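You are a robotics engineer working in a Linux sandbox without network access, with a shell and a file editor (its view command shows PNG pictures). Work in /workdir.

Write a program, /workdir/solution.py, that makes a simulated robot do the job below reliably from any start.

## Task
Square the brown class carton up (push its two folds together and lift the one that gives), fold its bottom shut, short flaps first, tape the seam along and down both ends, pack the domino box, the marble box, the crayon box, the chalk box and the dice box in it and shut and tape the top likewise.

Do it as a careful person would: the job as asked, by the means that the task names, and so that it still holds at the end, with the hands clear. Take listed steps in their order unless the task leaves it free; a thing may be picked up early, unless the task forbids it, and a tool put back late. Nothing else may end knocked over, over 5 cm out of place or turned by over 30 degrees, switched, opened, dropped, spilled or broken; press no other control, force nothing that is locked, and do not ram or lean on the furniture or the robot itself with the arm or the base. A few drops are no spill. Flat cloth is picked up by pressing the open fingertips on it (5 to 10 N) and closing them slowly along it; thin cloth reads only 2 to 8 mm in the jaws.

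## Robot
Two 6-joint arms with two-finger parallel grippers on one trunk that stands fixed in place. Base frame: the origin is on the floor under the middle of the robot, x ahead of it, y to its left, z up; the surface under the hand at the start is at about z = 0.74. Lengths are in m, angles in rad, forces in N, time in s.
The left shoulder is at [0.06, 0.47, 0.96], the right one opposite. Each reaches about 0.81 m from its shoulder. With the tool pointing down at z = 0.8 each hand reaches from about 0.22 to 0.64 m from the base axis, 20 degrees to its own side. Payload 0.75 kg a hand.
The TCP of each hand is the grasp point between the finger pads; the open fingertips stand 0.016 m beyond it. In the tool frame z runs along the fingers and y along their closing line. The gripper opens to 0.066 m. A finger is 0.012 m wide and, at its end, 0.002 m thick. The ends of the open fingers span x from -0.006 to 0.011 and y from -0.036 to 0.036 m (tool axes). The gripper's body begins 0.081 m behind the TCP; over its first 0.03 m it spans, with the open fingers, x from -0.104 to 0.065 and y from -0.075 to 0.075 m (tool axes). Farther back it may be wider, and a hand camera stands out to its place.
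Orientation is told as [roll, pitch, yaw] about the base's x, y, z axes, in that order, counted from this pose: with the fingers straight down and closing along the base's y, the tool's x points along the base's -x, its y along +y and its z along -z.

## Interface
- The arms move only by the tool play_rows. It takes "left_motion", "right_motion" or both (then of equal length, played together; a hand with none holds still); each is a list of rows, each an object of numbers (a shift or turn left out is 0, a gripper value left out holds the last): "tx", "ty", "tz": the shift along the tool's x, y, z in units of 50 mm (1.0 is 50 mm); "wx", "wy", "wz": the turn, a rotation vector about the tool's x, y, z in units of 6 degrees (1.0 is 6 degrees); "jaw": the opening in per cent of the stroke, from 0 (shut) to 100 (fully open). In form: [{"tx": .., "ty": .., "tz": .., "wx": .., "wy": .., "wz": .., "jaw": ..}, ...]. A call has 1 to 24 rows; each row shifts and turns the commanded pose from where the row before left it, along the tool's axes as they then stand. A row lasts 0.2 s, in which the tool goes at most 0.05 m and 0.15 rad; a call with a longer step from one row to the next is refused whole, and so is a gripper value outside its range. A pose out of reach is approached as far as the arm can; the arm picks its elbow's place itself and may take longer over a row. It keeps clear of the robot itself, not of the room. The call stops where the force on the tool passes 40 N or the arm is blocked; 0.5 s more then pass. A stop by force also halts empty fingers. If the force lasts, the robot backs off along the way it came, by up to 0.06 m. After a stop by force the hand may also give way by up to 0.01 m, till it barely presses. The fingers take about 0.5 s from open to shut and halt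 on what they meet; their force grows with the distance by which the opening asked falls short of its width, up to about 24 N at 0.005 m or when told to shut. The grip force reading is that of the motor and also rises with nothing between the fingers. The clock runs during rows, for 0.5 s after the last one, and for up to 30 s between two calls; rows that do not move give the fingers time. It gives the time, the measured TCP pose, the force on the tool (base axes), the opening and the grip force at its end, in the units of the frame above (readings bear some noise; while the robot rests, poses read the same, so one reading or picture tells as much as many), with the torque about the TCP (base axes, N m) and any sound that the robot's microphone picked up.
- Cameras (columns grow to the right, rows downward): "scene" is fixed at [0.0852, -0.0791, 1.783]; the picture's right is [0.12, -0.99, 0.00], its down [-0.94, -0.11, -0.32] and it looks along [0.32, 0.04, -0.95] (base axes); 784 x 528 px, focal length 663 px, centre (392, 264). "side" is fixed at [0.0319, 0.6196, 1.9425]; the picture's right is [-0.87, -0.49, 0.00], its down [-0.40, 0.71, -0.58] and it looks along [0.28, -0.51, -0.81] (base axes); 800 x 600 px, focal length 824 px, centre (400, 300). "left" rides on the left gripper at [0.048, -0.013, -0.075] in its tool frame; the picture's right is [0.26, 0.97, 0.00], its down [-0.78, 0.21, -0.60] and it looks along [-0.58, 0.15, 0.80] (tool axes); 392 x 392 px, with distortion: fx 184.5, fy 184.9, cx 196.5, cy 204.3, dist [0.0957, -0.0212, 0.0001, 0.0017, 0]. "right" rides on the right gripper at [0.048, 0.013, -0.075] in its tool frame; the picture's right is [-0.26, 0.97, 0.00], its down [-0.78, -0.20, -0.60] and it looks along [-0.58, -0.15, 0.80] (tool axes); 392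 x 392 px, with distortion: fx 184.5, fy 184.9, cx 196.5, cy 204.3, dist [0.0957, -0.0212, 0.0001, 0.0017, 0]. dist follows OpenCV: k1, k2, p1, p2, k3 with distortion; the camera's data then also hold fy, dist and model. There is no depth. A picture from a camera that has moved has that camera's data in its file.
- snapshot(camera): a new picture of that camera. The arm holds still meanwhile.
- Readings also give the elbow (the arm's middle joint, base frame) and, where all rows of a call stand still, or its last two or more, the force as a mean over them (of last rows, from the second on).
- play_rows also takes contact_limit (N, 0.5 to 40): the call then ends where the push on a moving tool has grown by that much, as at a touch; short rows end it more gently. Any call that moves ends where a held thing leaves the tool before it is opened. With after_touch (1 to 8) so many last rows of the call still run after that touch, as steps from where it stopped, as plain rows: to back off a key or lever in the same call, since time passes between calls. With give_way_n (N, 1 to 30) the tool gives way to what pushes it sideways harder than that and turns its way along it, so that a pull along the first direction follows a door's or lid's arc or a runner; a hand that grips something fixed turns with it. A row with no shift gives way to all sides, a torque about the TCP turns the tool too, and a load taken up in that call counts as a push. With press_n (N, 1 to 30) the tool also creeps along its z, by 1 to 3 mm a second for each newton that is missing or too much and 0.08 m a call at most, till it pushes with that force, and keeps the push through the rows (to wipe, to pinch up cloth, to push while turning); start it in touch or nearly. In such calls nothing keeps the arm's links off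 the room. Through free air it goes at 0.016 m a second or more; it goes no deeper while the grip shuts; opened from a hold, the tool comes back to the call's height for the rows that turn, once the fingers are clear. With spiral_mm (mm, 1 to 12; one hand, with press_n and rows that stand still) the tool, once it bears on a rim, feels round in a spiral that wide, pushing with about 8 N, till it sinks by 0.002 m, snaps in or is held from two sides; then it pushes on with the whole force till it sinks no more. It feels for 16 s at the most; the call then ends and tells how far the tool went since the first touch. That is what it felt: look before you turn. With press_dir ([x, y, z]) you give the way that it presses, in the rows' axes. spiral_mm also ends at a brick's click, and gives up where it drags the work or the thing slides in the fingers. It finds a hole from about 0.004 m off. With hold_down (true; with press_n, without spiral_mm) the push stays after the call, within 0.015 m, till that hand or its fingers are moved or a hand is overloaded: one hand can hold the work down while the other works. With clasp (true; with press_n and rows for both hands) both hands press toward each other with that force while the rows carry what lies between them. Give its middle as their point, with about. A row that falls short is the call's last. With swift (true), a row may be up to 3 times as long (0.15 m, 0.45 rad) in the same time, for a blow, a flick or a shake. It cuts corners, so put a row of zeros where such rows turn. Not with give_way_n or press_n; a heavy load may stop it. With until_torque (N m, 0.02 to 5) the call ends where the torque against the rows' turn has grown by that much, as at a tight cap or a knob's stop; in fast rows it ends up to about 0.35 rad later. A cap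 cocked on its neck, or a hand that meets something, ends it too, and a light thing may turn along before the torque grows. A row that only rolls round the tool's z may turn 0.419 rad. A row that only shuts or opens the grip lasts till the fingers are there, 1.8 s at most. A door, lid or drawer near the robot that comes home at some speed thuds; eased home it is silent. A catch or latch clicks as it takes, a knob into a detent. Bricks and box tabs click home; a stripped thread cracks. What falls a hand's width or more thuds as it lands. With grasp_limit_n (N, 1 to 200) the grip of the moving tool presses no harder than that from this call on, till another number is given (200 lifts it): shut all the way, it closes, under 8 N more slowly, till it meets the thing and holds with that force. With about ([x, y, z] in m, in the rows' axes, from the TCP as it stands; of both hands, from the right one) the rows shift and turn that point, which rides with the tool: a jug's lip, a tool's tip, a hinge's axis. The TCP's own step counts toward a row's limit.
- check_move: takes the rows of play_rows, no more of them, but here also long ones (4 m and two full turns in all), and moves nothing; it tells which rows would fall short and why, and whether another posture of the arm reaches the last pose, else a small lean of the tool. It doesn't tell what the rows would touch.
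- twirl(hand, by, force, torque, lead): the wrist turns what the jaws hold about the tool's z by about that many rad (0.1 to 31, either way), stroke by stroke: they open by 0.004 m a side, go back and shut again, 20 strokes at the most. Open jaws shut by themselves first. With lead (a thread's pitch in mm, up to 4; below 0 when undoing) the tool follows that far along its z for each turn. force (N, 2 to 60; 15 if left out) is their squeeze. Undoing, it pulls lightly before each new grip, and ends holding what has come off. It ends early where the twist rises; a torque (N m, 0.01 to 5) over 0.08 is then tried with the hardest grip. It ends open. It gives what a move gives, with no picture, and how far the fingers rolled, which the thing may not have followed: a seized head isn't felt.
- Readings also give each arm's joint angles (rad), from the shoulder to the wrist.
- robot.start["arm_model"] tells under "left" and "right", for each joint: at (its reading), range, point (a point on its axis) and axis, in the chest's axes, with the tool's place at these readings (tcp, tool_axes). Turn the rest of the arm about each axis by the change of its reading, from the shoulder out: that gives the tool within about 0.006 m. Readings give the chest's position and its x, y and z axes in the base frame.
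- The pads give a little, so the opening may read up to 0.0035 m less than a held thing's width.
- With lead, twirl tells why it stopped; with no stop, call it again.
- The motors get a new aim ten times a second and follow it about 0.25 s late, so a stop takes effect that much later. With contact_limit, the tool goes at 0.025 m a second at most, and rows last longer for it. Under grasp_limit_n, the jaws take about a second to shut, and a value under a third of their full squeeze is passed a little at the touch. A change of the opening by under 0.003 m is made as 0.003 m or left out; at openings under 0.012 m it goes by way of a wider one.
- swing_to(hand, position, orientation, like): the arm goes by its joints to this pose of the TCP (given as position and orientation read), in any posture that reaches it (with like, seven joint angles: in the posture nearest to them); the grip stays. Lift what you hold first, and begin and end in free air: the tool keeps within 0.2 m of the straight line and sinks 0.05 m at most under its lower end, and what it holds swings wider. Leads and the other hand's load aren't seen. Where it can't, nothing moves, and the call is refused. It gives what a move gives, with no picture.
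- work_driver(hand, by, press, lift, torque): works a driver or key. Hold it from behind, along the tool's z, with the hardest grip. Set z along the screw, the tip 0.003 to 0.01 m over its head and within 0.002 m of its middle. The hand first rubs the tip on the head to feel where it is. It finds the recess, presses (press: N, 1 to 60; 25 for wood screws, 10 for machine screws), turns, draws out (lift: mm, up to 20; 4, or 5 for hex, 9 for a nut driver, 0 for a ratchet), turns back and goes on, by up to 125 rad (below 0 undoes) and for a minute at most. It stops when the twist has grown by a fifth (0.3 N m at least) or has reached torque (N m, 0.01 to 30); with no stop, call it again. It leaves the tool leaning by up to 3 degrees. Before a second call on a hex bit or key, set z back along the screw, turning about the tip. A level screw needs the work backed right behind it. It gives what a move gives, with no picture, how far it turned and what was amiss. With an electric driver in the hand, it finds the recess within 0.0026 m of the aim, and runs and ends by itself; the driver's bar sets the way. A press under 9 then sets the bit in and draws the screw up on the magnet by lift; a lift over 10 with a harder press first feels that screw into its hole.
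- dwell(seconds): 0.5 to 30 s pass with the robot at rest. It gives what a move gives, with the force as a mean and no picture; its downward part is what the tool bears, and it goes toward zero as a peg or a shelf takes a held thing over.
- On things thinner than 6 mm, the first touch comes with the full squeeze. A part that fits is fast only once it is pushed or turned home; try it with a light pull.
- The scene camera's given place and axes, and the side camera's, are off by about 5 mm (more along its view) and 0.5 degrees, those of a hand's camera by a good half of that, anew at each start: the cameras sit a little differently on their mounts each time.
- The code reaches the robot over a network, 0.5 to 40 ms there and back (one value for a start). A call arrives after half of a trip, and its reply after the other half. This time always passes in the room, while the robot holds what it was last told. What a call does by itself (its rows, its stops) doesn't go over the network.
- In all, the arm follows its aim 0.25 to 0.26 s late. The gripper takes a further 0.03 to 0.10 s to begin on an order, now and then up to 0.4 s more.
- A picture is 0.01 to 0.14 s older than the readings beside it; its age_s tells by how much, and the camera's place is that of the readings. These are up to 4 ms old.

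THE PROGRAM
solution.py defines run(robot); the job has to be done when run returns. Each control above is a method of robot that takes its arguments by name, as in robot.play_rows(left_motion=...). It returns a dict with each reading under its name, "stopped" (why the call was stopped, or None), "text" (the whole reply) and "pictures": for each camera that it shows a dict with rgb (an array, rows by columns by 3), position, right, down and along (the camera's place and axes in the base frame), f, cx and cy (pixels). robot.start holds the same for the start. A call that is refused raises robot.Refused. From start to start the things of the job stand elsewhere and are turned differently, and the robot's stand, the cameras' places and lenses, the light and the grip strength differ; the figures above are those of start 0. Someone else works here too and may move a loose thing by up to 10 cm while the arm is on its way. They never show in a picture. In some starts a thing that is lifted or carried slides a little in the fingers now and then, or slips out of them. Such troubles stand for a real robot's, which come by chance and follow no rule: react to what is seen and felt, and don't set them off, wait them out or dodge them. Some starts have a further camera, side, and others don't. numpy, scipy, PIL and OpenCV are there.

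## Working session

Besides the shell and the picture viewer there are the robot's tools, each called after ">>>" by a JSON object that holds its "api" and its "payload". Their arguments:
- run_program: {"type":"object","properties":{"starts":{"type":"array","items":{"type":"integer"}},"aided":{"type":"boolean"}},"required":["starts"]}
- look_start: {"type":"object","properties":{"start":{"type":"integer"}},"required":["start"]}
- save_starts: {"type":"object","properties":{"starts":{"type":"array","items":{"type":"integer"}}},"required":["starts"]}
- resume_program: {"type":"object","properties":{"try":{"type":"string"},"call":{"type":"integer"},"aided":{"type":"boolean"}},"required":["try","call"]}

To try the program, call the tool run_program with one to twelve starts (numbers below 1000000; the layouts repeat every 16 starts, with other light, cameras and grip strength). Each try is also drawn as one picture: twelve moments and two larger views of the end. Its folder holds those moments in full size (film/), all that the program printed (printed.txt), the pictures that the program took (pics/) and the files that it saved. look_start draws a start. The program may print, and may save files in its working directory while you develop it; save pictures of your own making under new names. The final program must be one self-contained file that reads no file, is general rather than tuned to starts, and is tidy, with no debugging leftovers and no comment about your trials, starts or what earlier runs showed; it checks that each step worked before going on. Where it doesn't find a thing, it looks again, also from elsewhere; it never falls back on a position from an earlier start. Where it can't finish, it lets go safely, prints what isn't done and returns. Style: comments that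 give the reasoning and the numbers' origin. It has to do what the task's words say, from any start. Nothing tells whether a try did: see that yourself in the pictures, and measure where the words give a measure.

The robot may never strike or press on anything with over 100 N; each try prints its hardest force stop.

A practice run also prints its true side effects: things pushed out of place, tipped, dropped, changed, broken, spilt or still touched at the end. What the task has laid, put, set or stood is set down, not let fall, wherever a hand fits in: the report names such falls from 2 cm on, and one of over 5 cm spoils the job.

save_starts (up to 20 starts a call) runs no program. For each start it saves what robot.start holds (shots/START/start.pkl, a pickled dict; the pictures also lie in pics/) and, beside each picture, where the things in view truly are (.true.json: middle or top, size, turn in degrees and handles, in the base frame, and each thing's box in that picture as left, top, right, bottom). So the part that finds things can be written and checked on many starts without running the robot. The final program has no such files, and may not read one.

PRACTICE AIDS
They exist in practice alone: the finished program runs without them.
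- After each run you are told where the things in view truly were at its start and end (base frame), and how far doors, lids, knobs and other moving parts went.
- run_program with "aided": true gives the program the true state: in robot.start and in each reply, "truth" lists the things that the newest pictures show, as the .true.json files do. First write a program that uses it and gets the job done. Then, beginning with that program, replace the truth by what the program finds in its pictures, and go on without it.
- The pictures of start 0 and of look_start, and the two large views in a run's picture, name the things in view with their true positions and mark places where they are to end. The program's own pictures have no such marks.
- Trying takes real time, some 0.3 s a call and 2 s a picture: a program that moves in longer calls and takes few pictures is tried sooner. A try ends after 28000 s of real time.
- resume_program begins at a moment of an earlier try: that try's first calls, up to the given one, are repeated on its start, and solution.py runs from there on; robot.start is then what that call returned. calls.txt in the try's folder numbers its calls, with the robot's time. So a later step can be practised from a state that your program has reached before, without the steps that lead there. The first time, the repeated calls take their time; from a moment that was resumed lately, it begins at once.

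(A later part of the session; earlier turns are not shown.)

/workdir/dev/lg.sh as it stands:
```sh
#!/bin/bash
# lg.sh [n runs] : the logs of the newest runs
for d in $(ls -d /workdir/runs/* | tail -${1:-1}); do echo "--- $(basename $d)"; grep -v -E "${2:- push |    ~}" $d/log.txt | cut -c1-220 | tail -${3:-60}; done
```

```bash
cd /workdir; dev/lg.sh 1 "    ~|heard: |  top | dab " 90 | cut -c1-150
```

```text
--- 089_start12
267 #### step 0 <lambda> t=434
332    bite -0.008 0.024 [ 0.127 -0.008 -0.01 ] [] [ 8.578  4.059 -2.   ] 0.226
333    bite -0.008 0.027 [ 0.124 -0.008 -0.009] [] [10.052  4.545 -2.   ] 0.229
334    bite -0.008 0.030 [ 0.123 -0.008 -0.009] ['rip'] [ 9.437  4.023 -2.2  ] 0.229
335    on right true [ 0.137  0.002 -0.034] tilt 103 twist/swivel/rock [0. 4. 6.] axis [-0.02 -1.   -0.05] cost 0.6
339    down [ 0.119 -0.01  -0.015] 1
340    down [ 0.119 -0.011 -0.022] 0
341    down [ 0.119 -0.011 -0.029] 0
342    low [ 0.119 -0.011 -0.029] true [ 0.137 -0.    -0.055] tilt 102 twist/swivel/rock [0. 3. 7.] axis [-0.   -1.   -0.03] cost 0.1
343    end -0.028 [ 0.119 -0.011 -0.028] 0 False [ 5.472  0.951 -5.9  ] 0.229
344    end -0.025 [ 0.119 -0.011 -0.025] 0 False [ 3.689  0.024 -5.3  ] 0.229
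345    end -0.019 [ 0.119 -0.011 -0.019] 0 False [ 5.389  0.896 -7.5  ] 0.229
346    end -0.011 [ 0.119 -0.01  -0.011] 1 False [ 3.683 -0.697 -6.4  ] 0.229
347    end -0.007 [ 0.119 -0.01  -0.007] 1 False [ 3.77  -0.282 -6.3  ] 0.229
348    end -0.001 [ 0.119 -0.009 -0.001] 1 False [ 2.566 -1.548 -6.2  ] 0.229
349    end 0.004 [ 0.119 -0.009  0.004] 1 False [ 2.569 -1.187 -6.6  ] 0.229
350    end 0.012 [ 0.119 -0.009  0.012] 2 False [ 0.11  -3.274 -6.   ] 0.229
351    end 0.018 [ 0.118 -0.009  0.018] 2 False [ 0.03  -2.968 -7.   ] 0.229
352    end 0.023 [ 0.118 -0.008  0.023] 2 False [ 1.498 -3.203 -5.2  ] 0.229
353    end 0.031 [ 0.112 -0.005  0.031] 3 False [-0.002 -3.467 -0.9  ] 0.229
355 == right end t=522 C(0.416,-0.165 y-34.3 c90 L90 R90 N90 F90) rim 0.926 l miss [ -2  -2 -16] F [ 0  0 12] w 0.0655 r miss [2 2 3] F [-5 -1 -6] w 0
418 == anchor t=584 C(0.413,-0.169 y-34.5 c90 L90 R90 N90 F90) rim 0.927 l miss [-3  6 -1] F [-2  2 12] w 0.0000 r miss [ 2  4 -9] F [0 0 3] w 0.0217
456    bite -0.002 0.015 [-0.13 -0.    0.01] ['rip'] [-8.239  3.094 -5.3  ] 0.226
457    on left true [-0.136 -0.008 -0.023] tilt 19 twist/swivel/rock [ 4. -2. -8.] axis [-0.01 -1.   -0.07] cost 0.6
460    down [-0.129  0.001  0.006] 0
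461    down [-0.129  0.001  0.003] 0
462    down [-0.128  0.001 -0.003] 0
463    down [-0.128  0.001 -0.008] 1
464    down [-0.128  0.001 -0.016] 0
465    low [-0.128  0.001 -0.016] true [-0.136 -0.016 -0.053] tilt 22 twist/swivel/rock [ 7. -5. -8.] axis [-0.09 -0.99 -0.14] cost 0.6
466    end -0.016 [-0.127  0.001 -0.016] 0 False [-6.429  0.693 -3.6  ] 0.229
467    end -0.016 [-0.127  0.001 -0.016] 0 False [-5.048  0.044 -3.8  ] 0.229
468    end -0.016 [-0.127  0.001 -0.016] 0 False [-3.519  0.446 -5.9  ] 0.229
469    end -0.015 [-0.127  0.001 -0.015] 0 False [-6.033  1.55  -6.3  ] 0.229
470    end -0.012 [-0.126  0.001 -0.012] 0 False [-4.987  0.681 -6.8  ] 0.229
471    end -0.007 [-0.125  0.002 -0.007] 0 False [-4.652  0.9   -6.5  ] 0.232
472    end -0.004 [-0.125  0.002 -0.004] 0 False [-4.288  1.257 -6.3  ] 0.232
473    end -0.001 [-0.125  0.002 -0.001] 0 False [-3.596  1.113 -6.7  ] 0.232
474    end 0.003 [-0.125  0.002  0.003] 0 False [-4.291  0.897 -6.2  ] 0.232
475    end 0.006 [-0.125  0.001  0.006] 0 False [-3.934  0.533 -7.1  ] 0.232
476    end 0.011 [-0.125  0.002  0.011] 0 False [-4.246 -0.268 -6.6  ] 0.232
477    end 0.015 [-0.125  0.002  0.015] 0 False [-3.461  0.723 -6.8  ] 0.232
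478    end 0.020 [-0.125  0.002  0.02 ] 0 False [-4.658  0.179 -6.7  ] 0.232
479    end 0.023 [-0.125  0.002  0.023] 0 False [-3.455  1.444 -6.2  ] 0.232
480    end 0.027 [-0.125  0.002  0.027] 0 False [-4.176  1.451 -6.1  ] 0.232
481    end 0.030 [-0.125  0.002  0.03 ] 0 False [-4.095  1.145 -6.7  ] 0.232
482    end 0.034 [-0.124  0.002  0.034] 0 False [-5.009  1.264 -7.   ] 0.232
483    end 0.048 [-0.112 -0.001  0.048] 0 True [-1.658  0.708 -4.8  ] 0.229
492    bite 0.002 0.015 [-0.127  0.003  0.01 ] [] [-7.691  2.258 -5.   ] 0.226
493    bite 0.002 0.018 [-0.126  0.003  0.01 ] [] [-7.849  3.23  -5.3  ] 0.226
494    bite 0.002 0.021 [-0.126  0.004  0.01 ] [] [-10.353   2.308  -5.1  ] 0.229
504    bite 0.011 0.015 [-0.126  0.011  0.009] [] [-7.823  3.008 -4.9  ] 0.229
505    bite 0.011 0.018 [-0.126  0.012  0.009] [] [-8.963  2.74  -4.9  ] 0.229
506    bite 0.011 0.021 [-0.125  0.012  0.009] [] [-10.163   1.835  -5.6  ] 0.229
516    bite -0.015 0.015 [-0.125 -0.014  0.009] [] [-6.664  2.332 -5.1  ] 0.232
517    bite -0.015 0.018 [-0.125 -0.013  0.009] [] [-7.836  1.565 -4.7  ] 0.232
518    bite -0.015 0.021 [-0.123 -0.013  0.008] [] [-8.802  2.128 -4.4  ] 0.235
528    bite 0.022 0.015 [-0.122  0.022  0.01 ] [] [-7.36   2.116 -4.6  ] 0.235
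529    bite 0.022 0.018 [-0.122  0.022  0.009] [] [-7.855  2.509 -5.2  ] 0.235
530    bite 0.022 0.021 [-0.122  0.023  0.008] [] [-8.496  2.209 -5.   ] 0.235
540    bite -0.026 0.015 [-0.122 -0.024  0.01 ] [] [-7.302  2.393 -5.2  ] 0.235
541    bite -0.026 0.018 [-0.122 -0.023  0.01 ] [] [-8.631  2.599 -4.7  ] 0.238
542    bite -0.026 0.021 [-0.121 -0.022  0.009] [] [-8.866  1.131 -5.4  ] 0.238
552    bite -0.002 0.015 [-0.12  -0.002  0.01 ] [] [-8.081  2.122 -5.2  ] 0.238
553    bite -0.002 0.018 [-0.119 -0.001  0.009] [] [-8.525  2.071 -4.3  ] 0.238
554    bite -0.002 0.021 [-0.119 -0.     0.009] [] [-8.055  1.9   -5.2  ] 0.241
557 FAILED Snag('the tape does not take on the left end') end:777 < tape:1223 < <lambda>:1 < run:1385
558 == failed t=717 C(0.415,-0.166 y-34.3 c90 L90 R90 N90 F90) rim 0.926 l miss [-9  6 -2] F [ 1  0 20] w 0.0000 r miss [ 5  2 17] F [ 0  1 -6] w 0.02
```

```bash
cd /workdir; wc -l src/*.py dev/*.py; cat src/00_head.py src/10_arms.py
```

```text
     9 src/00_head.py
   325 src/10_arms.py
   146 src/20_things.py
   100 src/30_poses.py
   197 src/35_tape.py
   458 src/40_job.py
   115 dev/bot.py
    12 dev/build.py
    15 dev/cam.py
   323 dev/core.py
    31 dev/dry.py
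    41 dev/dry2.py
     9 dev/ed.py
    45 dev/gun.py
     9 dev/gunlooks.py
    50 dev/kin.py
     6 dev/lk.py
    17 dev/mont.py
    14 dev/park_test.py
    15 dev/pk.py
    23 dev/st.py
    26 dev/t1.py
    18 dev/t2.py
    24 dev/t3.py
    14 dev/t4.py
    20 dev/t5.py
   214 dev/tail.py
     4 dev/vs.py
  2280 total
"""Square up a carton, shut and tape its bottom, pack five boxes in it, and shut and tape its top."""
import itertools
from dataclasses import dataclass, field, replace

import cv2
import numpy as np
from scipy.optimize import least_squares
from scipy.spatial.transform import Rotation

# ---------------------------------------------------------------- geometry
# Lengths are in m and angles in degrees, except for joints (rad). A pose is (TCP, tool axes as columns).
X, Y, Z = np.eye(3)
HANDS = ('left', 'right')
TABLE = 0.74
TIP = 0.016          # the fingertips stand this far beyond the TCP
STROKE = 0.066       # the widest opening


class Snag(Exception):
    """A step cannot be planned or did not go as planned."""


def sin(deg):
    return np.sin(np.radians(deg))


def cos(deg):
    return np.cos(np.radians(deg))


def unit(v):
    return np.asarray(v, float) / np.linalg.norm(v)


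def way(deg):
    """The level direction at this bearing from the base's x."""
    return np.array([cos(deg), sin(deg), 0.0])


def bearing(v):
    return np.degrees(np.arctan2(v[1], v[0]))


def level(v):
    return np.array([v[0], v[1], 0.0])


def near_angle(deg, ref, period=360):
    return ref + (deg - ref + period / 2) % period - period / 2


def turn(axis, deg):
    k = np.cross(np.eye(3), unit(axis))
    return np.eye(3) + sin(deg) * k + (1 - cos(deg)) * k @ k


def lean(toward, deg):
    """The tool's z when the hand's body leans this way from upright."""
    return -Z * cos(deg) - unit(toward) * sin(deg)


def frame(z, x):
    """Tool axes with this z, and x (the hand camera's side) as near to the given way as can be."""
    z = unit(z)
    x = unit(x - z * (z @ x))
    return np.column_stack([x, np.cross(z, x), z])


def tip_at(point, axes, side=0.0):
    """The pose that puts a fingertip, `side` from the middle along the tool's y, at this point."""
    return point - axes[:, 2] * TIP - axes[:, 1] * side, axes


def shifted(pose, by):
    return pose[0] + by, pose[1]


def backed(pose, by):
    return shifted(pose, -by * pose[1][:, 2])


def between(a, b, part):
    twist = Rotation.from_matrix(a[1].T @ b[1]).as_rotvec()
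    return a[0] + (b[0] - a[0]) * part, a[1] @ Rotation.from_rotvec(twist * part).as_matrix()


def rows_needed(a, b, step):
    """A row turns by 4 rad for each metre of its step, and stays under the robot's limit of 0.15 rad."""
    angle = np.arccos(np.clip((np.trace(a[1].T @ b[1]) - 1) / 2, -1, 1))
    return int(max(1, np.ceil(np.linalg.norm(b[0] - a[0]) / step), np.ceil(angle / np.clip(4 * step, 0.05, 0.14))))


# ---------------------------------------------------------------- the arm's kinematics
# Link lengths and joint ranges as robot.start["arm_model"] gives them; the third of the seven joints is fixed.
SHOULDER = {'left': np.array([0.06, 0.47, 0.96]), 'right': np.array([0.06, -0.47, 0.96])}
MIRROR = {'left': -1.0, 'right': 1.0}
ELBOW = np.array([0.06, 0.0, 0.3])
UPPER_ARM, FOREARM, WRIST_TO_TCP = np.linalg.norm(ELBOW), 0.3, 0.2
ELBOW_SET = np.arctan2(ELBOW[0], ELBOW[2])
JOINT_LOW = np.array([-3.054, -1.815, 0.035, -3.054, -1.8326, -3.054])
JOINT_HIGH = np.array([3.054, 1.2217, 3.1067, 3.054, 2.199, 3.054])
TOOL_IN_WRIST = np.array([[0, 0, 1.0], [0, 1, 0], [-1, 0, 0]])
TOOL_DOWN = np.diag([-1.0, 1, -1])


def spin(axis, rad):
    c, s, i, j = np.cos(rad), np.sin(rad), (axis + 1) % 3, (axis + 2) % 3
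    m = np.eye(3)
    m[i, i], m[i, j], m[j, i], m[j, j] = c, -s, s, c
    return m


def forward(hand, q):
    s = MIRROR[hand]
    upper = spin(2, s * q[0]) @ spin(1, q[1])
    fore = upper @ spin(1, q[2] - np.pi / 2)
    axes = fore @ spin(0, s * q[3]) @ spin(1, q[4]) @ spin(0, s * q[5]) @ TOOL_IN_WRIST
    return SHOULDER[hand] + upper @ ELBOW + fore[:, 0] * FOREARM + axes[:, 2] * WRIST_TO_TCP, axes


def inverse(hand, pose, near=None):
    """The joints for a pose, whatever their ranges, or None. Without `near` the wrist is not flipped over."""
    s, d = MIRROR[hand], pose[0] - pose[1][:, 2] * WRIST_TO_TCP - SHOULDER[hand]
    far = np.linalg.norm(d)
    if not 0.05 < far < UPPER_ARM + FOREARM - 0.001:
        return None
    yaw = np.arctan2(d[1], d[0])
    pitch = np.arctan2(np.hypot(d[0], d[1]), d[2]) - ELBOW_SET - np.arccos(
        (UPPER_ARM ** 2 + far ** 2 - FOREARM ** 2) / (2 * UPPER_ARM * far))
    bend = np.pi + ELBOW_SET - np.arccos((UPPER_ARM ** 2 + FOREARM ** 2 - far ** 2) / (2 * UPPER_ARM * FOREARM))
    m = (spin(2, yaw) @ spin(1, pitch + bend - np.pi / 2)).T @ pose[1] @ TOOL_IN_WRIST.T
    both = [np.array([s * yaw, pitch, bend, s * np.arctan2(k * m[1, 0], -k * m[2, 0]),
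                      k * np.arccos(np.clip(m[0, 0], -1, 1)), s * np.arctan2(k * m[0, 1], k * m[0, 2])]) for k in (1, -1)]
    if near is None:
        return both[0]
    return min((near_angle(q, near, 2 * np.pi) for q in both), key=lambda q: np.abs(q - near).sum())


def reach(hand, poses):
    """The room (m) that is left to the arm along these poses: to full stretch, to being folded up against its
    own shoulder and to the joints' ends (0.1 rad counts as 0.02 m). Below zero, it cannot do them."""
    room, q = 1.0, None
    for pose in poses:
        far = np.linalg.norm(pose[0] - pose[1][:, 2] * WRIST_TO_TCP - SHOULDER[hand])
        room = min(room, 0.602 - far, far - 0.145)
        q = inverse(hand, pose, q)
        if q is not None:
            room = min(room, 0.2 * min((q - JOINT_LOW).min(), (JOINT_HIGH - q).min(), abs(q[4]) - 0.25))
    return room


def hand_points(pose, opening):
    """Points on the hull of the gripper: fingers, rail, both cameras and wrist housing (sizes from its data sheet)."""
    w, rail = opening / 2, 0.075
    finger = [(x * back / 0.08, w + 0.002 + 0.45 * back, TIP - back) for back in (0, 0.015, 0.03, 0.045, 0.06, 0.08) for x in (-0.018, 0.018)]
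    half = finger + [(0.025, rail, -0.083), (-0.025, rail, -0.083), (0.025, rail, -0.11), (-0.025, rail, -0.11),
                     (0.062, 0.02, -0.072), (0.062, 0.02, -0.11), (-0.06, 0.022, -0.085), (-0.104, 0.022, -0.088),
                     (-0.104, 0.022, -0.125), (0.03, 0.03, -0.16), (-0.03, 0.03, -0.16), (0.03, 0.03, -0.22), (-0.03, 0.03, -0.22)]
    return pose[0] + np.vstack([half, np.multiply(half, (1, -1, 1))]) @ pose[1].T


class Arms:
    """Moves the two arms. The joints are soft, so each hand has an aim (where the tool is to be) and a bias
    (how far beyond the aim the motors are sent), which grows with what the readings show to be missing."""

    def __init__(self, robot):
        self.robot, self.reply, self.sounds = robot, robot.start, []
        self.sent, self.aim, self.bias = {}, {}, {}
        self.jaw = {hand: 100 for hand in HANDS}
        for hand in HANDS:
            self.sent[hand] = self.pose(hand)
            self.yield_up(hand)

    def pose(self, hand):
        axes = Rotation.from_euler('xyz', self.reply[hand + '_orientation']).as_matrix() @ TOOL_DOWN
        return np.array(self.reply[hand + '_position']), axes

    def joints(self, hand):
        return np.array(self.reply[hand + '_joint angles'])[[0, 1, 3, 4, 5, 6]]

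    def force(self, hand):
        return np.array(self.reply[hand + '_contact_force'])

    def width(self, hand):
        return self.reply[hand + '_grip_width']

    def missing(self, hand):
        return self.aim[hand][0] - self.pose(hand)[0]

    def call(self, name, **arguments):
        reply = getattr(self.robot, name)(**arguments)
        if 'left_position' in reply:
            self.reply = reply
        for line in reply['text'].splitlines():
            if line.startswith('heard:'):
                self.sounds += [word.strip() for word in line[len('heard:'):].split(',')]
        return reply

    def wait(self, seconds):
        self.call('dwell', seconds=seconds)

    def yield_up(self, hand):
        """Aim at where the tool is: the next move takes the load off it."""
        self.aim[hand], self.bias[hand] = self.pose(hand), (np.zeros(3), np.eye(3))

    def command(self, hand, pose):
        """The pose with the bias on it, or with as much of the bias as the arm can reach."""
        shift, twist = self.bias[hand]
        full = pose[0] + shift, twist @ pose[1]
        for part in (1, 0.75, 0.5, 0.25, 0):
            wanted = between(pose, full, part)
            if inverse(hand, wanted) is not None:
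                return wanted
        raise Snag(f'the {hand} arm does not reach {pose[0].round(2)}')

    def follow(self, paths, jaws=None, step=0.03, **options):
        """Take each hand through its poses (the same number for both), in straight lines of `step` a row."""
        rows, last = {hand: [] for hand in paths}, dict(self.sent)
        for poses in zip(*paths.values()):
            goals = {hand: self.command(hand, pose) for hand, pose in zip(paths, poses)}
            count = max(rows_needed(last[hand], goal, step) for hand, goal in goals.items())
            for hand, goal in goals.items():
                rows[hand] += [between(last[hand], goal, (i + 1) / count) for i in range(count)]
                last[hand] = goal
        for first in range(0, len(next(iter(rows.values()))), 24):
            self.play({hand: rows[hand][first:first + 24] for hand in paths}, jaws or {}, options)
        for hand in paths:
            self.aim[hand] = paths[hand][-1]

    def play(self, rows, jaws, options):
        motions, ends = {}, {}
        for hand, poses in rows.items():
            motion = motions[hand + '_motion'] = []
            for (p0, r0), (p1, r1) in zip([self.sent[hand]] + poses, poses):
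                twist = Rotation.from_matrix(r0.T @ r1).as_rotvec(degrees=True) / 6
                motion.append(dict(zip(('tx', 'ty', 'tz', 'wx', 'wy', 'wz'), map(float, [*r0.T @ (p1 - p0) / 0.05, *twist]))))
            if hand in jaws:
                motion[0]['jaw'] = self.jaw[hand] = float(jaws[hand])
            ends[hand] = poses[-1]
        reply = self.call('play_rows', **motions, **options)
        self.sent.update(ends)
        short = [hand for hand in rows if hand + ' hand out of reach' in reply['text']]
        if reply['stopped'] or short:
            # The robot then counts on from where the tool is; after a stop by force it does so for both hands.
            for hand in HANDS if 'force' in (reply['stopped'] or '') else short or rows:
                self.sent[hand] = self.pose(hand)
                self.yield_up(hand)
            raise Snag(reply['stopped'] or f'the {short[0]} arm fell short of its pose')

    def go(self, hand, pose, jaw=None, **options):
        self.follow({hand: [pose]}, None if jaw is None else {hand: jaw}, **options)

    def shift(self, hand, by, **options):
        self.go(hand, shifted(self.aim[hand], by), **options)

    def grip(self, jaws):
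        self.follow({hand: [self.aim[hand]] for hand in jaws}, jaws)

    def let_go(self, jaws):
        """Take the load off first, or the hands would spring away as the fingers open."""
        for hand in jaws:
            self.yield_up(hand)
        self.follow({hand: [self.aim[hand]] for hand in jaws}, step=0.01)
        self.grip(jaws)

    def correct(self, hand, free=None, gain=0.8, limit=0.045):
        """Add what is missing to the bias, but not along `free`, the way in which the hand bears on something."""
        shift, twist = self.bias[hand]
        error = self.missing(hand)
        if free is not None:
            error = error - free * (free @ error)
        shift = shift + gain * error
        off = Rotation.from_matrix(self.aim[hand][1] @ self.pose(hand)[1].T).as_rotvec()
        twist = (Rotation.from_rotvec(gain * off) * Rotation.from_matrix(twist)).as_rotvec()
        self.bias[hand] = (shift * min(1, limit / (np.linalg.norm(shift) + 1e-9)),
                           Rotation.from_rotvec(twist * min(1, 0.12 / (np.linalg.norm(twist) + 1e-9))).as_matrix())
        return np.linalg.norm(error)

    def settle(self, *hands, tolerance=0.003, rounds=4, free=None, limit=0.045):
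        """Creep onto the aim. Returns how far the worse hand still is from it."""
        for done in range(rounds + 1):
            before = dict(self.bias)
            error = max([self.correct(hand, free, limit=limit) for hand in hands])
            if error < tolerance or done == rounds:
                self.bias = before
                return error
            self.follow({hand: [self.aim[hand]] for hand in hands}, step=0.01)

    def track(self, poses_at, values, pieces=1, step=0.012, free=None, limit=0.045):
        """Follow {hand: pose} = poses_at(value) through the values under load, correcting after each piece."""
        for piece in np.array_split(np.asarray(values, float), pieces):
            poses = [poses_at(value) for value in piece]
            self.follow({hand: [p[hand] for p in poses] for hand in poses[0]}, step=step)
            for hand in poses[0]:
                self.correct(hand, free, limit=limit)

    def press(self, hand, newtons, limit=0.055):
        """Send the hand on downward until it reads this force; a stretched arm gives about 2 mm a newton."""
        for _ in range(7):
            lack = newtons - self.force(hand)[2]
            shift, twist = self.bias[hand]
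            if lack < 1 or shift[2] <= -limit:
                return
            self.bias[hand] = shift - Z * min(0.0018 * lack, 0.012), twist
            self.go(hand, self.aim[hand], step=0.006)

    def touch_down(self, *hands):
        """Sink onto what is just below. Friction in the joints is steady on the way, so a rise in force is the touch."""
        self.follow({hand: [shifted(self.aim[hand], -0.006 * Z)] for hand in hands}, step=0.006)
        free = {hand: self.force(hand)[2] for hand in hands}
        for _ in range(12):
            sinking = [hand for hand in hands if self.force(hand)[2] - free[hand] < 3]
            if not sinking:
                return
            self.follow({hand: [shifted(self.aim[hand], -0.003 * Z)] for hand in sinking})
        raise Snag('nothing was felt under the hand')

    def travel(self, goals, jaws=None, step=0.045):
        """Through free air, joint by joint (which keeps to the joints' ranges), never below the straight line."""
        paths = {}
        for hand, goal in goals.items():
            self.bias[hand] = np.zeros(3), np.eye(3)
            start, end = inverse(hand, self.sent[hand], self.joints(hand)), inverse(hand, goal)
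            if end is None:
                raise Snag(f'the {hand} arm does not reach {goal[0].round(2)}')
            paths[hand] = (self.joints(hand) if start is None else start), end
        count = int(np.ceil(max(np.abs(b - a).max() for a, b in paths.values()) / 0.11)) + 1
        for hand, (start, end) in paths.items():
            paths[hand] = []
            for part in np.arange(1, count + 1) / count:
                pose = forward(hand, start + (end - start) * part)
                raised = shifted(pose, Z * max(0, between(self.sent[hand], goals[hand], part)[0][2] - pose[0][2]))
                paths[hand].append(raised if reach(hand, [raised]) > 0 else pose)
        self.follow(paths, jaws, step)
```

```bash
cd /workdir; cat src/20_things.py src/30_poses.py src/35_tape.py
```

```text
# ---------------------------------------------------------------- the things of the job
# The carton, between the middles of its walls; its flaps are a little shorter than half its width.
LENGTH, WIDTH, WALL, FLAP = 0.243, 0.174, 0.101, 0.083
RIM_ON_FLAPS = TABLE + FLAP + WALL + 0.003     # height of the upper hinges while it stands on its lower flaps
RIM_ON_BOTTOM = TABLE + WALL + 0.005           # and while it stands on its shut bottom
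ENDS, SIDES = ('left', 'right'), ('near', 'far')
BOXES = {'domino': (0.115, 0.05, 0.036), 'marble': (0.075, 0.054, 0.038), 'crayon': (0.095, 0.055, 0.028),
         'chalk': (0.088, 0.052, 0.026), 'dice': (0.07, 0.044, 0.032)}
BOARD = (0.24, 0.26, 0.009)


@dataclass
class Block:
    """Something that stands on the table; `top` is the middle of its top face."""
    top: np.ndarray
    yaw: float
    length: float
    width: float

    def distance(self, points):
        local = (points - self.top) @ turn(Z, self.yaw)
        out = np.column_stack([np.abs(local[:, :2]) - (self.length / 2, self.width / 2), local[:, 2]])
        return (np.linalg.norm(np.maximum(out, 0), axis=1) + np.minimum(out.max(axis=1), 0)).min()


# The work stays between the deck that the arms stand on and the distance at which they no longer reach the table.
BOUNDS = {'deck': Block(np.array([0.0, 0.0, 0.835]), 0, 0.4, 2), 'beyond': Block(np.array([0.84, 0.0, 1.1]), 0, 0.4, 2)}


def outline(corners, count=10):
    """Points along the edges of a polygon."""
    corners = np.asarray(corners)
    return np.concatenate(np.linspace(corners, np.roll(corners, 1, axis=0), count, endpoint=False))


@dataclass
class Blank:
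    """The carton as it lies: flat, or opened to a tube by `corner`. `middle` is the middle of the long wall on
    the table, u runs along that wall to the right fold, and `ahead` from the bottom flaps to the top flaps."""
    middle: np.ndarray
    yaw: float
    corner: float = 0.0

    @property
    def u(self):
        return way(self.yaw)

    @property
    def ahead(self):
        return way(self.yaw + 90)

    def at(self, u, ahead=0.0, z=0.0):
        return self.middle + u * self.u + ahead * self.ahead + Z * (TABLE + z)

    def footprint(self):
        left, right, deep = -LENGTH / 2, LENGTH / 2 + WIDTH, WALL / 2 + FLAP
        return outline([self.at(left, -deep), self.at(right, -deep), self.at(right, deep), self.at(left, deep)], 16)


@dataclass
class Carton:
    """The carton as it stands. u runs from its left end to its right end, n from its near side to its far side.
    `flaps` holds how far each upper flap leans in from upright."""
    middle: np.ndarray
    yaw: float
    rim: float
    corner: float = 90.0
    flaps: dict = field(default_factory=lambda: dict.fromkeys(ENDS + SIDES, 0.0))

    @property
    def u(self):
        return way(self.yaw)

    @property
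    def n(self):
        return way(self.yaw + 90)

    def at(self, u, n=0.0, z=0.0):
        return self.middle + u * self.u + n * self.n + Z * (self.rim + z)

    def hinge(self, wall):
        """The middle of a flap's hinge, the way out of the carton there and the hinge's direction."""
        across, sign = way(self.yaw + self.corner), 1 if wall in ('right', 'far') else -1
        if wall in ENDS:      # the short flaps hang a card's thickness lower, to go under the long ones
            return self.at(sign * LENGTH / 2, z=-0.004), sign * np.cross(across, Z), across
        return self.at(0) + sign * WIDTH / 2 * across, sign * self.n, self.u

    def on_flap(self, wall, angle, radius, along=0.0, off=0.0):
        """A point of a flap bent in by `angle`, lifted off its outer face by `off`."""
        hinge, out, axis = self.hinge(wall)
        return hinge + along * axis + radius * (Z * cos(angle) - out * sin(angle)) + off * (out * cos(angle) + Z * sin(angle))

    def corners(self):
        across = WIDTH / 2 * way(self.yaw + self.corner)
        return np.array([self.at(u * LENGTH / 2) + n * across for u, n in ((-1, -1), (1, -1), (1, 1), (-1, 1))])

    def footprint(self):
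        return outline(self.corners() + Z * (TABLE - self.rim))

    def toward(self, goal, part):
        def mix(a, b):
            return a + part * (b - a)
        return Carton(mix(self.middle, goal.middle), mix(self.yaw, goal.yaw), mix(self.rim, goal.rim),
                      mix(self.corner, goal.corner), {wall: mix(self.flaps[wall], goal.flaps[wall]) for wall in goal.flaps})

    def nearby(self, reach=0.06, swing=20):
        """This carton at places around its own, the nearest first."""
        shifts, turns = np.arange(-reach, reach + 0.001, 0.01), np.arange(-swing, swing + 1, 5)
        grid = sorted(itertools.product(shifts, shifts, turns), key=lambda g: np.hypot(g[0], g[1]) + abs(g[2]) / 500)
        return (replace(self, middle=self.middle + (x, y, 0), yaw=self.yaw + yaw) for x, y, yaw in grid)


# The tape gun in its own axes (along the handle to the head, to the reel's side, across), from its roller's middle.
GUN_HANDLE, GUN_REEL = np.array([-0.235, 0.034, 0.0]), np.array([-0.117, 0.06, 0.0])
GUN_THICK, REEL_RADIUS, ROLLER_RADIUS = 0.058, 0.053, 0.013
# The hand takes the handle close behind the reel, leaning back so that its body clears the reel.
GUN_GRIP, GUN_GRIP_AXES = GUN_HANDLE + (0.038, 0.0, -0.01), frame(lean(-X, 46), X)


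@dataclass
class Gun:
    """The tape gun as it lies on its side."""
    handle: np.ndarray
    yaw: float

    def pose(self):
        return self.handle - turn(Z, self.yaw) @ GUN_HANDLE, turn(Z, self.yaw)

    def blocks(self):
        roller, axes = self.pose()
        top = Z * GUN_THICK / 2
        return {'gun': Block(roller + axes @ (-0.145, 0.02, 0) + top, self.yaw, 0.31, 0.05),
                'reel': Block(roller + axes @ GUN_REEL + top, self.yaw, 1.8 * REEL_RADIUS, 2 * REEL_RADIUS)}


def holding(gun_pose):
    """The pose of the hand that holds the gun in this pose."""
    return gun_pose[0] + gun_pose[1] @ GUN_GRIP, gun_pose[1] @ GUN_GRIP_AXES


def held(hand_pose):
    """The pose of the gun that the hand holds in this pose."""
    axes = hand_pose[1] @ GUN_GRIP_AXES.T
    return hand_pose[0] - axes @ GUN_GRIP, axes


# ---------------------------------------------------------------- where the hands go
PARKED = {'left': (np.array([0.22, 0.55, 1.12]), TOOL_DOWN), 'right': (np.array([0.22, -0.62, 1.12]), TOOL_DOWN)}
ROOM = 0.025         # room that is enough, in reach and around things: more than the arms' and cameras' errors
FINGER = STROKE / 2


def roomiest(options, room, what, enough=ROOM, least=0.0):
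    """The first option that leaves enough room, or else the one that leaves most."""
    best, most = None, least
    for option in options:
        found = room(option, most)
        if found >= enough:
            return option
        if found > most:
            best, most = option, found
    if best is None:
        raise Snag(f'there is no room to {what}')
    return best


def least_of(rooms, floor):
    """The least of some rooms, which are worked out only while the result can still beat `floor`."""
    least = np.inf
    for room in rooms:
        least = min(least, room)
        if least <= floor:
            break
    return least


def stop_pose(blank, ahead, corner=0):
    """Shut fingers on the table at the left fold. As the wall there rises they climb it and lean back, so that
    the hand clears both the wall and the goods behind it."""
    climb = np.clip((corner - 30) / 35, 0, 1)
    z = 0.055 * climb
    point = blank.at(-LENGTH / 2 - 0.012 + z * cos(corner) / sin(max(corner, 30)), ahead, z)
    return tip_at(point, frame(lean(-blank.u, 20 + 28 * climb), -blank.ahead))


def lifter_pose(blank, corner, radius=WIDTH):
    """Open fingers side by side at the right fold, which rises on an arc as the carton opens to `corner`."""
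    point = blank.at(LENGTH / 2 + radius * cos(corner) + 0.018, z=radius * sin(corner))
    return tip_at(point, frame(lean(blank.u, 15), blank.u))


def pinch_pose(carton, side, along, tilt, angle):
    """Fingers astride a long flap that stands at `angle`, the hand tilted in its plane toward the right end."""
    point = carton.on_flap(side, angle, FLAP - 0.02, along)
    up = unit(point - carton.on_flap(side, angle, 0, along))
    return point, frame(-up * cos(tilt) - carton.u * sin(tilt), -carton.u)


def haul_poses(carton):
    """Each hand holds a long flap at the corner that is nearest to its own shoulder."""
    return {'left': pinch_pose(carton, 'far', -0.09, -40, carton.flaps['far']),
            'right': pinch_pose(carton, 'near', 0.085, 5, carton.flaps['near'])}


def end_pusher_pose(carton, end, angle):
    """The fingertips of the hand of that end behind its short flap."""
    body = lean(-carton.u, 40) if end == 'left' else lean(carton.u, 5)
    return tip_at(carton.on_flap(end, angle, 0.062, off=0.007), frame(body, -carton.u))


def span_pose(carton, z):
    """Open fingers that hold both short flaps down, leaning out of the way of the far flap and the left hand."""
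    axes = frame(-Z - 0.4 * carton.u + 0.27 * carton.n, -carton.n)
    return tip_at(carton.at(-0.052, -0.005, z), axes, FINGER * np.sign(axes[:, 1] @ -carton.u))


def folder_pose(carton, angle):
    """The left hand's hold on the far flap, tilted so far that the hand passes the left end as it folds the flap."""
    return pinch_pose(carton, 'far', -0.095, -62, angle)


def side_pusher_pose(carton, angle):
    """One open finger behind the near flap; the other passes over it and comes down on the far flap."""
    axes = turn(carton.u, 25 * np.clip(1 - angle / 85, 0, 1)) @ frame(lean(carton.u, 10), -carton.u)
    # While the flap is upright the push is level and tends to shove the carton, so it acts near the free edge.
    radius = np.interp(angle, (0, 35, 85), (0.066, 0.074, WIDTH / 2 - FINGER + 0.002))
    return tip_at(carton.on_flap('near', angle, radius, 0.015, 0.004), axes, FINGER * np.sign(axes[:, 1] @ -carton.n))


def straddle_pose(carton):
    """One finger on each long flap, with the seam between them, at the left end and leaning away from the gun."""
    return tip_at(carton.at(-0.075, z=0.001), frame(lean(-carton.u, 45), -carton.u))


def anchor_pose(carton, angle=90, radius=0.025, along=-0.025):
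    """Shut fingers on the far flap, leaning away from the seam so that the other hand or the gun passes."""
    out = unit(carton.n - 0.7 * carton.u)
    return tip_at(carton.on_flap('far', angle, radius, along, 0.001), frame(lean(out, 48), carton.n))


def gun_pose(carton, place, tilt):
    """The gun upright with its roller at place = (u, n, z), the handle raised by `tilt` from the left end."""
    along = carton.u * cos(tilt) - Z * sin(tilt)
    return carton.at(*place), np.column_stack([along, np.cross(-carton.n, along), -carton.n])


# ---------------------------------------------------------------- taping
@dataclass
class Face:
    """A face of the carton that takes tape, in the carton's (u, n, z). The tilt is one at which the roller alone
    touches it. The tape takes from about 5 N on, and the squeeze is how far the soft arm has to be sent in for that.
    Under that load the arm gives way across the seam by the drift, and the gun rocks so that the roller sinks."""
    origin: np.ndarray
    along: np.ndarray
    out: np.ndarray
    tilt: float
    squeeze: float
    drift: float
    sink: float = 0.0

    def place(self, along, side, off):
        return self.origin + along * self.along + side * Y + (ROLLER_RADIUS + off) * self.out


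FACES = {'right': Face(LENGTH / 2 * X, Z, X, 110, 0.024, -0.007, 0.018), 'top': Face(np.zeros(3), X, Z, 62, 0.024, 0.008),
         'left': Face(-LENGTH / 2 * X, Z, -X, 18, 0.015, 0.002, 0.03)}
RIP_EVERY = 0.02       # the reel is heard each time that this much tape has been laid on the seam


class Taper:
    """Rolls tape onto the seam. The roller is 0.2 m from the fingers and so up to 0.03 m from where it is read,
    while the tape takes only within 0.013 m of the seam. So it goes by ear: the reel rips only while tape is laid.
    The roller is never steered under load, for 2 N across it turn the gun in the fingers."""

    def __init__(self, arms, carton):
        self.arms, self.carton = arms, carton
        self.top, self.handle = replace(FACES['top']), arms.width('right')
        self.place, self.tilt = np.array([0.07, 0, 0.1]), self.top.tilt       # where the roller is sent
        self.side = 0.0          # how far beside the seam the roller reads when it is on it
        self.level = 0.02        # and how high it reads when it is on the top
        self.ripped_at = np.inf  # where along the top the reel was last heard
        self.sag = np.zeros(3)
        arms.travel({'right': holding(gun_pose(carton, self.place, self.tilt))})
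        self.move([(np.array([0.07, 0, 0.075]), self.tilt)])
        self.sag = Z * (self.place - self.read())[2]

    def read(self):
        return (held(self.arms.pose('right'))[0] - self.carton.at(0)) @ turn(Z, self.carton.yaw)

    def move(self, stations, step=0.012):
        """Send the roller on straight lines through these (place, tilt)."""
        poses = []
        for place, tilt in stations:
            for part in np.linspace(0, 1, 2 + int(abs(tilt - self.tilt) / 8))[1:]:
                # Beyond the right end the arm is at full stretch; with the gun less steep the hand stays nearer.
                choice = [holding(gun_pose(self.carton, self.place + part * (place - self.place), self.tilt + part * (tilt - self.tilt) - less))
                          for less in range(0, 25, 2)]
                poses.append(next((pose for pose in choice if reach('right', [pose]) > 0.005), choice[0]))
            self.place, self.tilt = place, tilt
        self.arms.follow({'right': poses}, step=step)

    def fly(self, *stations):
        """Through free air by these (u, z, tilt), reckoned from the top as it was felt."""
        self.move([(np.array([u, self.side, z + self.level]) + self.sag, tilt) for u, z, tilt in stations], step=0.02)

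    def rips(self):
        count, self.arms.sounds = self.arms.sounds.count('rip'), []
        return count

    def pried(self):
        """From 7 N or so on, the gun levers the fingers apart, and would next turn in them."""
        return self.arms.width('right') > self.handle + 0.0016

    def press_on(self, face, along, side, hover=0.015):
        """Returns how far beside `side` the roller has come to bear."""
        goal = face.place(along, side - face.drift, hover) + self.level * Z
        self.move([(goal + self.sag, face.tilt)], step=0.02)
        self.rips()
        self.handle = self.arms.width('right')
        for done in range(14):
            error = goal - self.read()
            error -= face.out * (error @ face.out)
            lack = face.squeeze - (self.read() + self.sag - self.place) @ face.out
            if lack < 0.003 or self.pried():
                beside = self.read()[1] - side
                face.drift += 0.6 * beside
                if face is self.top:
                    self.level = self.read()[2] - ROLLER_RADIUS
                return beside
            # It gets over its place while it is still free.
            free = lack > 0.7 * face.squeeze
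            inward = min(lack, 0.014) if done > 2 or np.linalg.norm(error) < 0.004 or not free else 0
            self.move([(self.place + 0.7 * error * free - inward * face.out, face.tilt)])
        raise Snag('the roller does not meet the carton')

    def press_true(self, face, along, side, hover=0.015):
        if abs(self.press_on(face, along, side, hover)) > 0.005:
            self.lift(face)
            self.press_on(face, along, side, hover)

    def lift(self, face):
        self.move([(self.place + (face.squeeze + 0.02) * face.out, face.tilt)])

    def roll(self, face, end, step):
        """Roll toward `end`. Yields where the roller is after each step, and whether it has run off an edge."""
        forth, track = np.sign(end - self.read() @ face.along) * face.along, [self.read()] * 2
        while (end * face.along - track[-1]) @ forth > 0:
            if (self.place - self.sag - track[-1]) @ forth > 0.05:
                raise Snag('the roller is caught')
            self.move([(self.place + step * forth, face.tilt)])
            track.append(self.read())
            yield track[-1] @ face.along, (track[-3] - track[-1]) @ face.out > 0.007

    def find_seam(self, near):
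        """Dab the top in a row across the seam; the seam is in the middle of the dabs that take. The reel rips only
        on a new spot, so the row is staggered."""
        sides, taken = {}, []
        for index in sorted(range(-5, 6), key=abs):
            if not taken or index - 1 in taken or index + 1 in taken:
                spot = max(np.clip(near, -0.05, 0.02) + np.array([-0.008, 0.04]), key=lambda spot: abs(spot + 0.008 - self.ripped_at))
                self.press_on(self.top, spot, self.side + 0.008 * index)
                along, sides[index], _ = self.read()
                if self.rips():
                    taken.append(index)
                    self.ripped_at = along
                note('   dab', spot, index, self.read(), index in taken)
                self.lift(self.top)
        if not taken:
            raise Snag('the tape does not take on the seam')
        self.side = np.mean([sides.get(end + step, sides[end]) for end, out in ((min(taken), -1), (max(taken), 1)) for step in (0, out)])

    def draw(self, start, end):
        """Lay tape on the top from `start` (None: from where the roller bears on it) to `end` or to the edge.
        Where the reel falls silent the roller has left the seam: that is found anew, and the gap is done again."""
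        for _ in range(4):
            if start is not None:
                self.press_true(self.top, start, self.side)
                self.ripped_at = start = self.read()[0]
            for at, off_edge in self.roll(self.top, end, 0.009):
                note('   top', at, self.read(), self.arms.sounds, off_edge, self.arms.force('right'))
                if off_edge:
                    return
                whole_to, self.ripped_at = self.ripped_at, at if self.rips() else self.ripped_at
                # There is more way between two rips while the gun leans into the stroke, and at the edge.
                slow = abs(at) > 0.09 or start is not None and abs(at - start) < 0.05
                if abs(at - whole_to) > (2.6 if slow else 1.8) * RIP_EVERY:
                    break
            else:
                return
            start = whole_to - 0.015 * np.sign(end - whole_to)
            self.lift(self.top)
            self.find_seam(start)
        raise Snag('the roller keeps leaving the seam')

    def push(self, face, by):
        for _ in range(round(by / 0.003)):
            if not self.pried():
                face.squeeze += 0.003
                self.move([(self.place - 0.003 * face.out, face.tilt)])

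    def bite(self, face, side):
        """Press on a wall, 3 cm under its edge, harder and harder till the tape is heard to take."""
        self.press_true(face, face.sink - 0.03, side, 0.025)
        for _ in range(3):
            note('   bite', side, face.squeeze, self.read(), self.arms.sounds, self.arms.force('right') @ turn(Z, self.carton.yaw), self.arms.width('right') * 10)
            if self.rips():
                return True
            self.push(face, 0.003)
        return self.rips() > 0

    def end(self, name):
        """Tape the upper 5 cm of an end wall. From the lowest spot up, the reel rips twice and again at the edge."""
        # Held level for the left end, the gun twists under its own weight, which takes the roller to the near side.
        side = first = self.side + (0.01 if name == 'left' else 0)
        offsets, more = [0.013, -0.013, 0.024, -0.024, 0], 0.009 if name == 'right' else 0.006
        for attempt in range(7):
            face = replace(FACES[name])
            if name == 'left' and self.carton.rim == RIM_ON_FLAPS:
                face.tilt = 10         # which strains the grip less; at the low carton the deck is in the way of that
            if self.bite(face, side):
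                note('   on', name, true_roller(self))
                self.push(face, more)       # for the push varies as the arm moves
                for _ in self.roll(face, face.sink + self.level - 0.052 - 0.003 * min(attempt, 3), 0.007):
                    note('   down', self.read(), self.rips())
                note('   low', self.read(), true_roller(self))
                count = 0
                for at, off_edge in self.roll(face, face.sink + self.level + 0.03, 0.004):
                    count += self.rips()
                    note('   end', at, self.read(), count, off_edge, self.arms.force('right') @ turn(Z, self.carton.yaw), self.arms.width('right') * 10)
                    if off_edge or count == 3:
                        break
                if count >= 3:
                    self.lift(face)
                    return
                more, side = min(more + 0.003, 0.012), side + 0.004 * (1, -2, 3)[attempt % 3]
            elif offsets:
                side = first + offsets.pop(0)
            # Drawn away so far that the tape is cut, the reel will be heard again at the same spot.
            self.lift(face)
            self.fly((0.16 * face.out[0], 0.05, (face.tilt + self.top.tilt) / 2))
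        raise Snag(f'the tape does not take on the {name} end')
```

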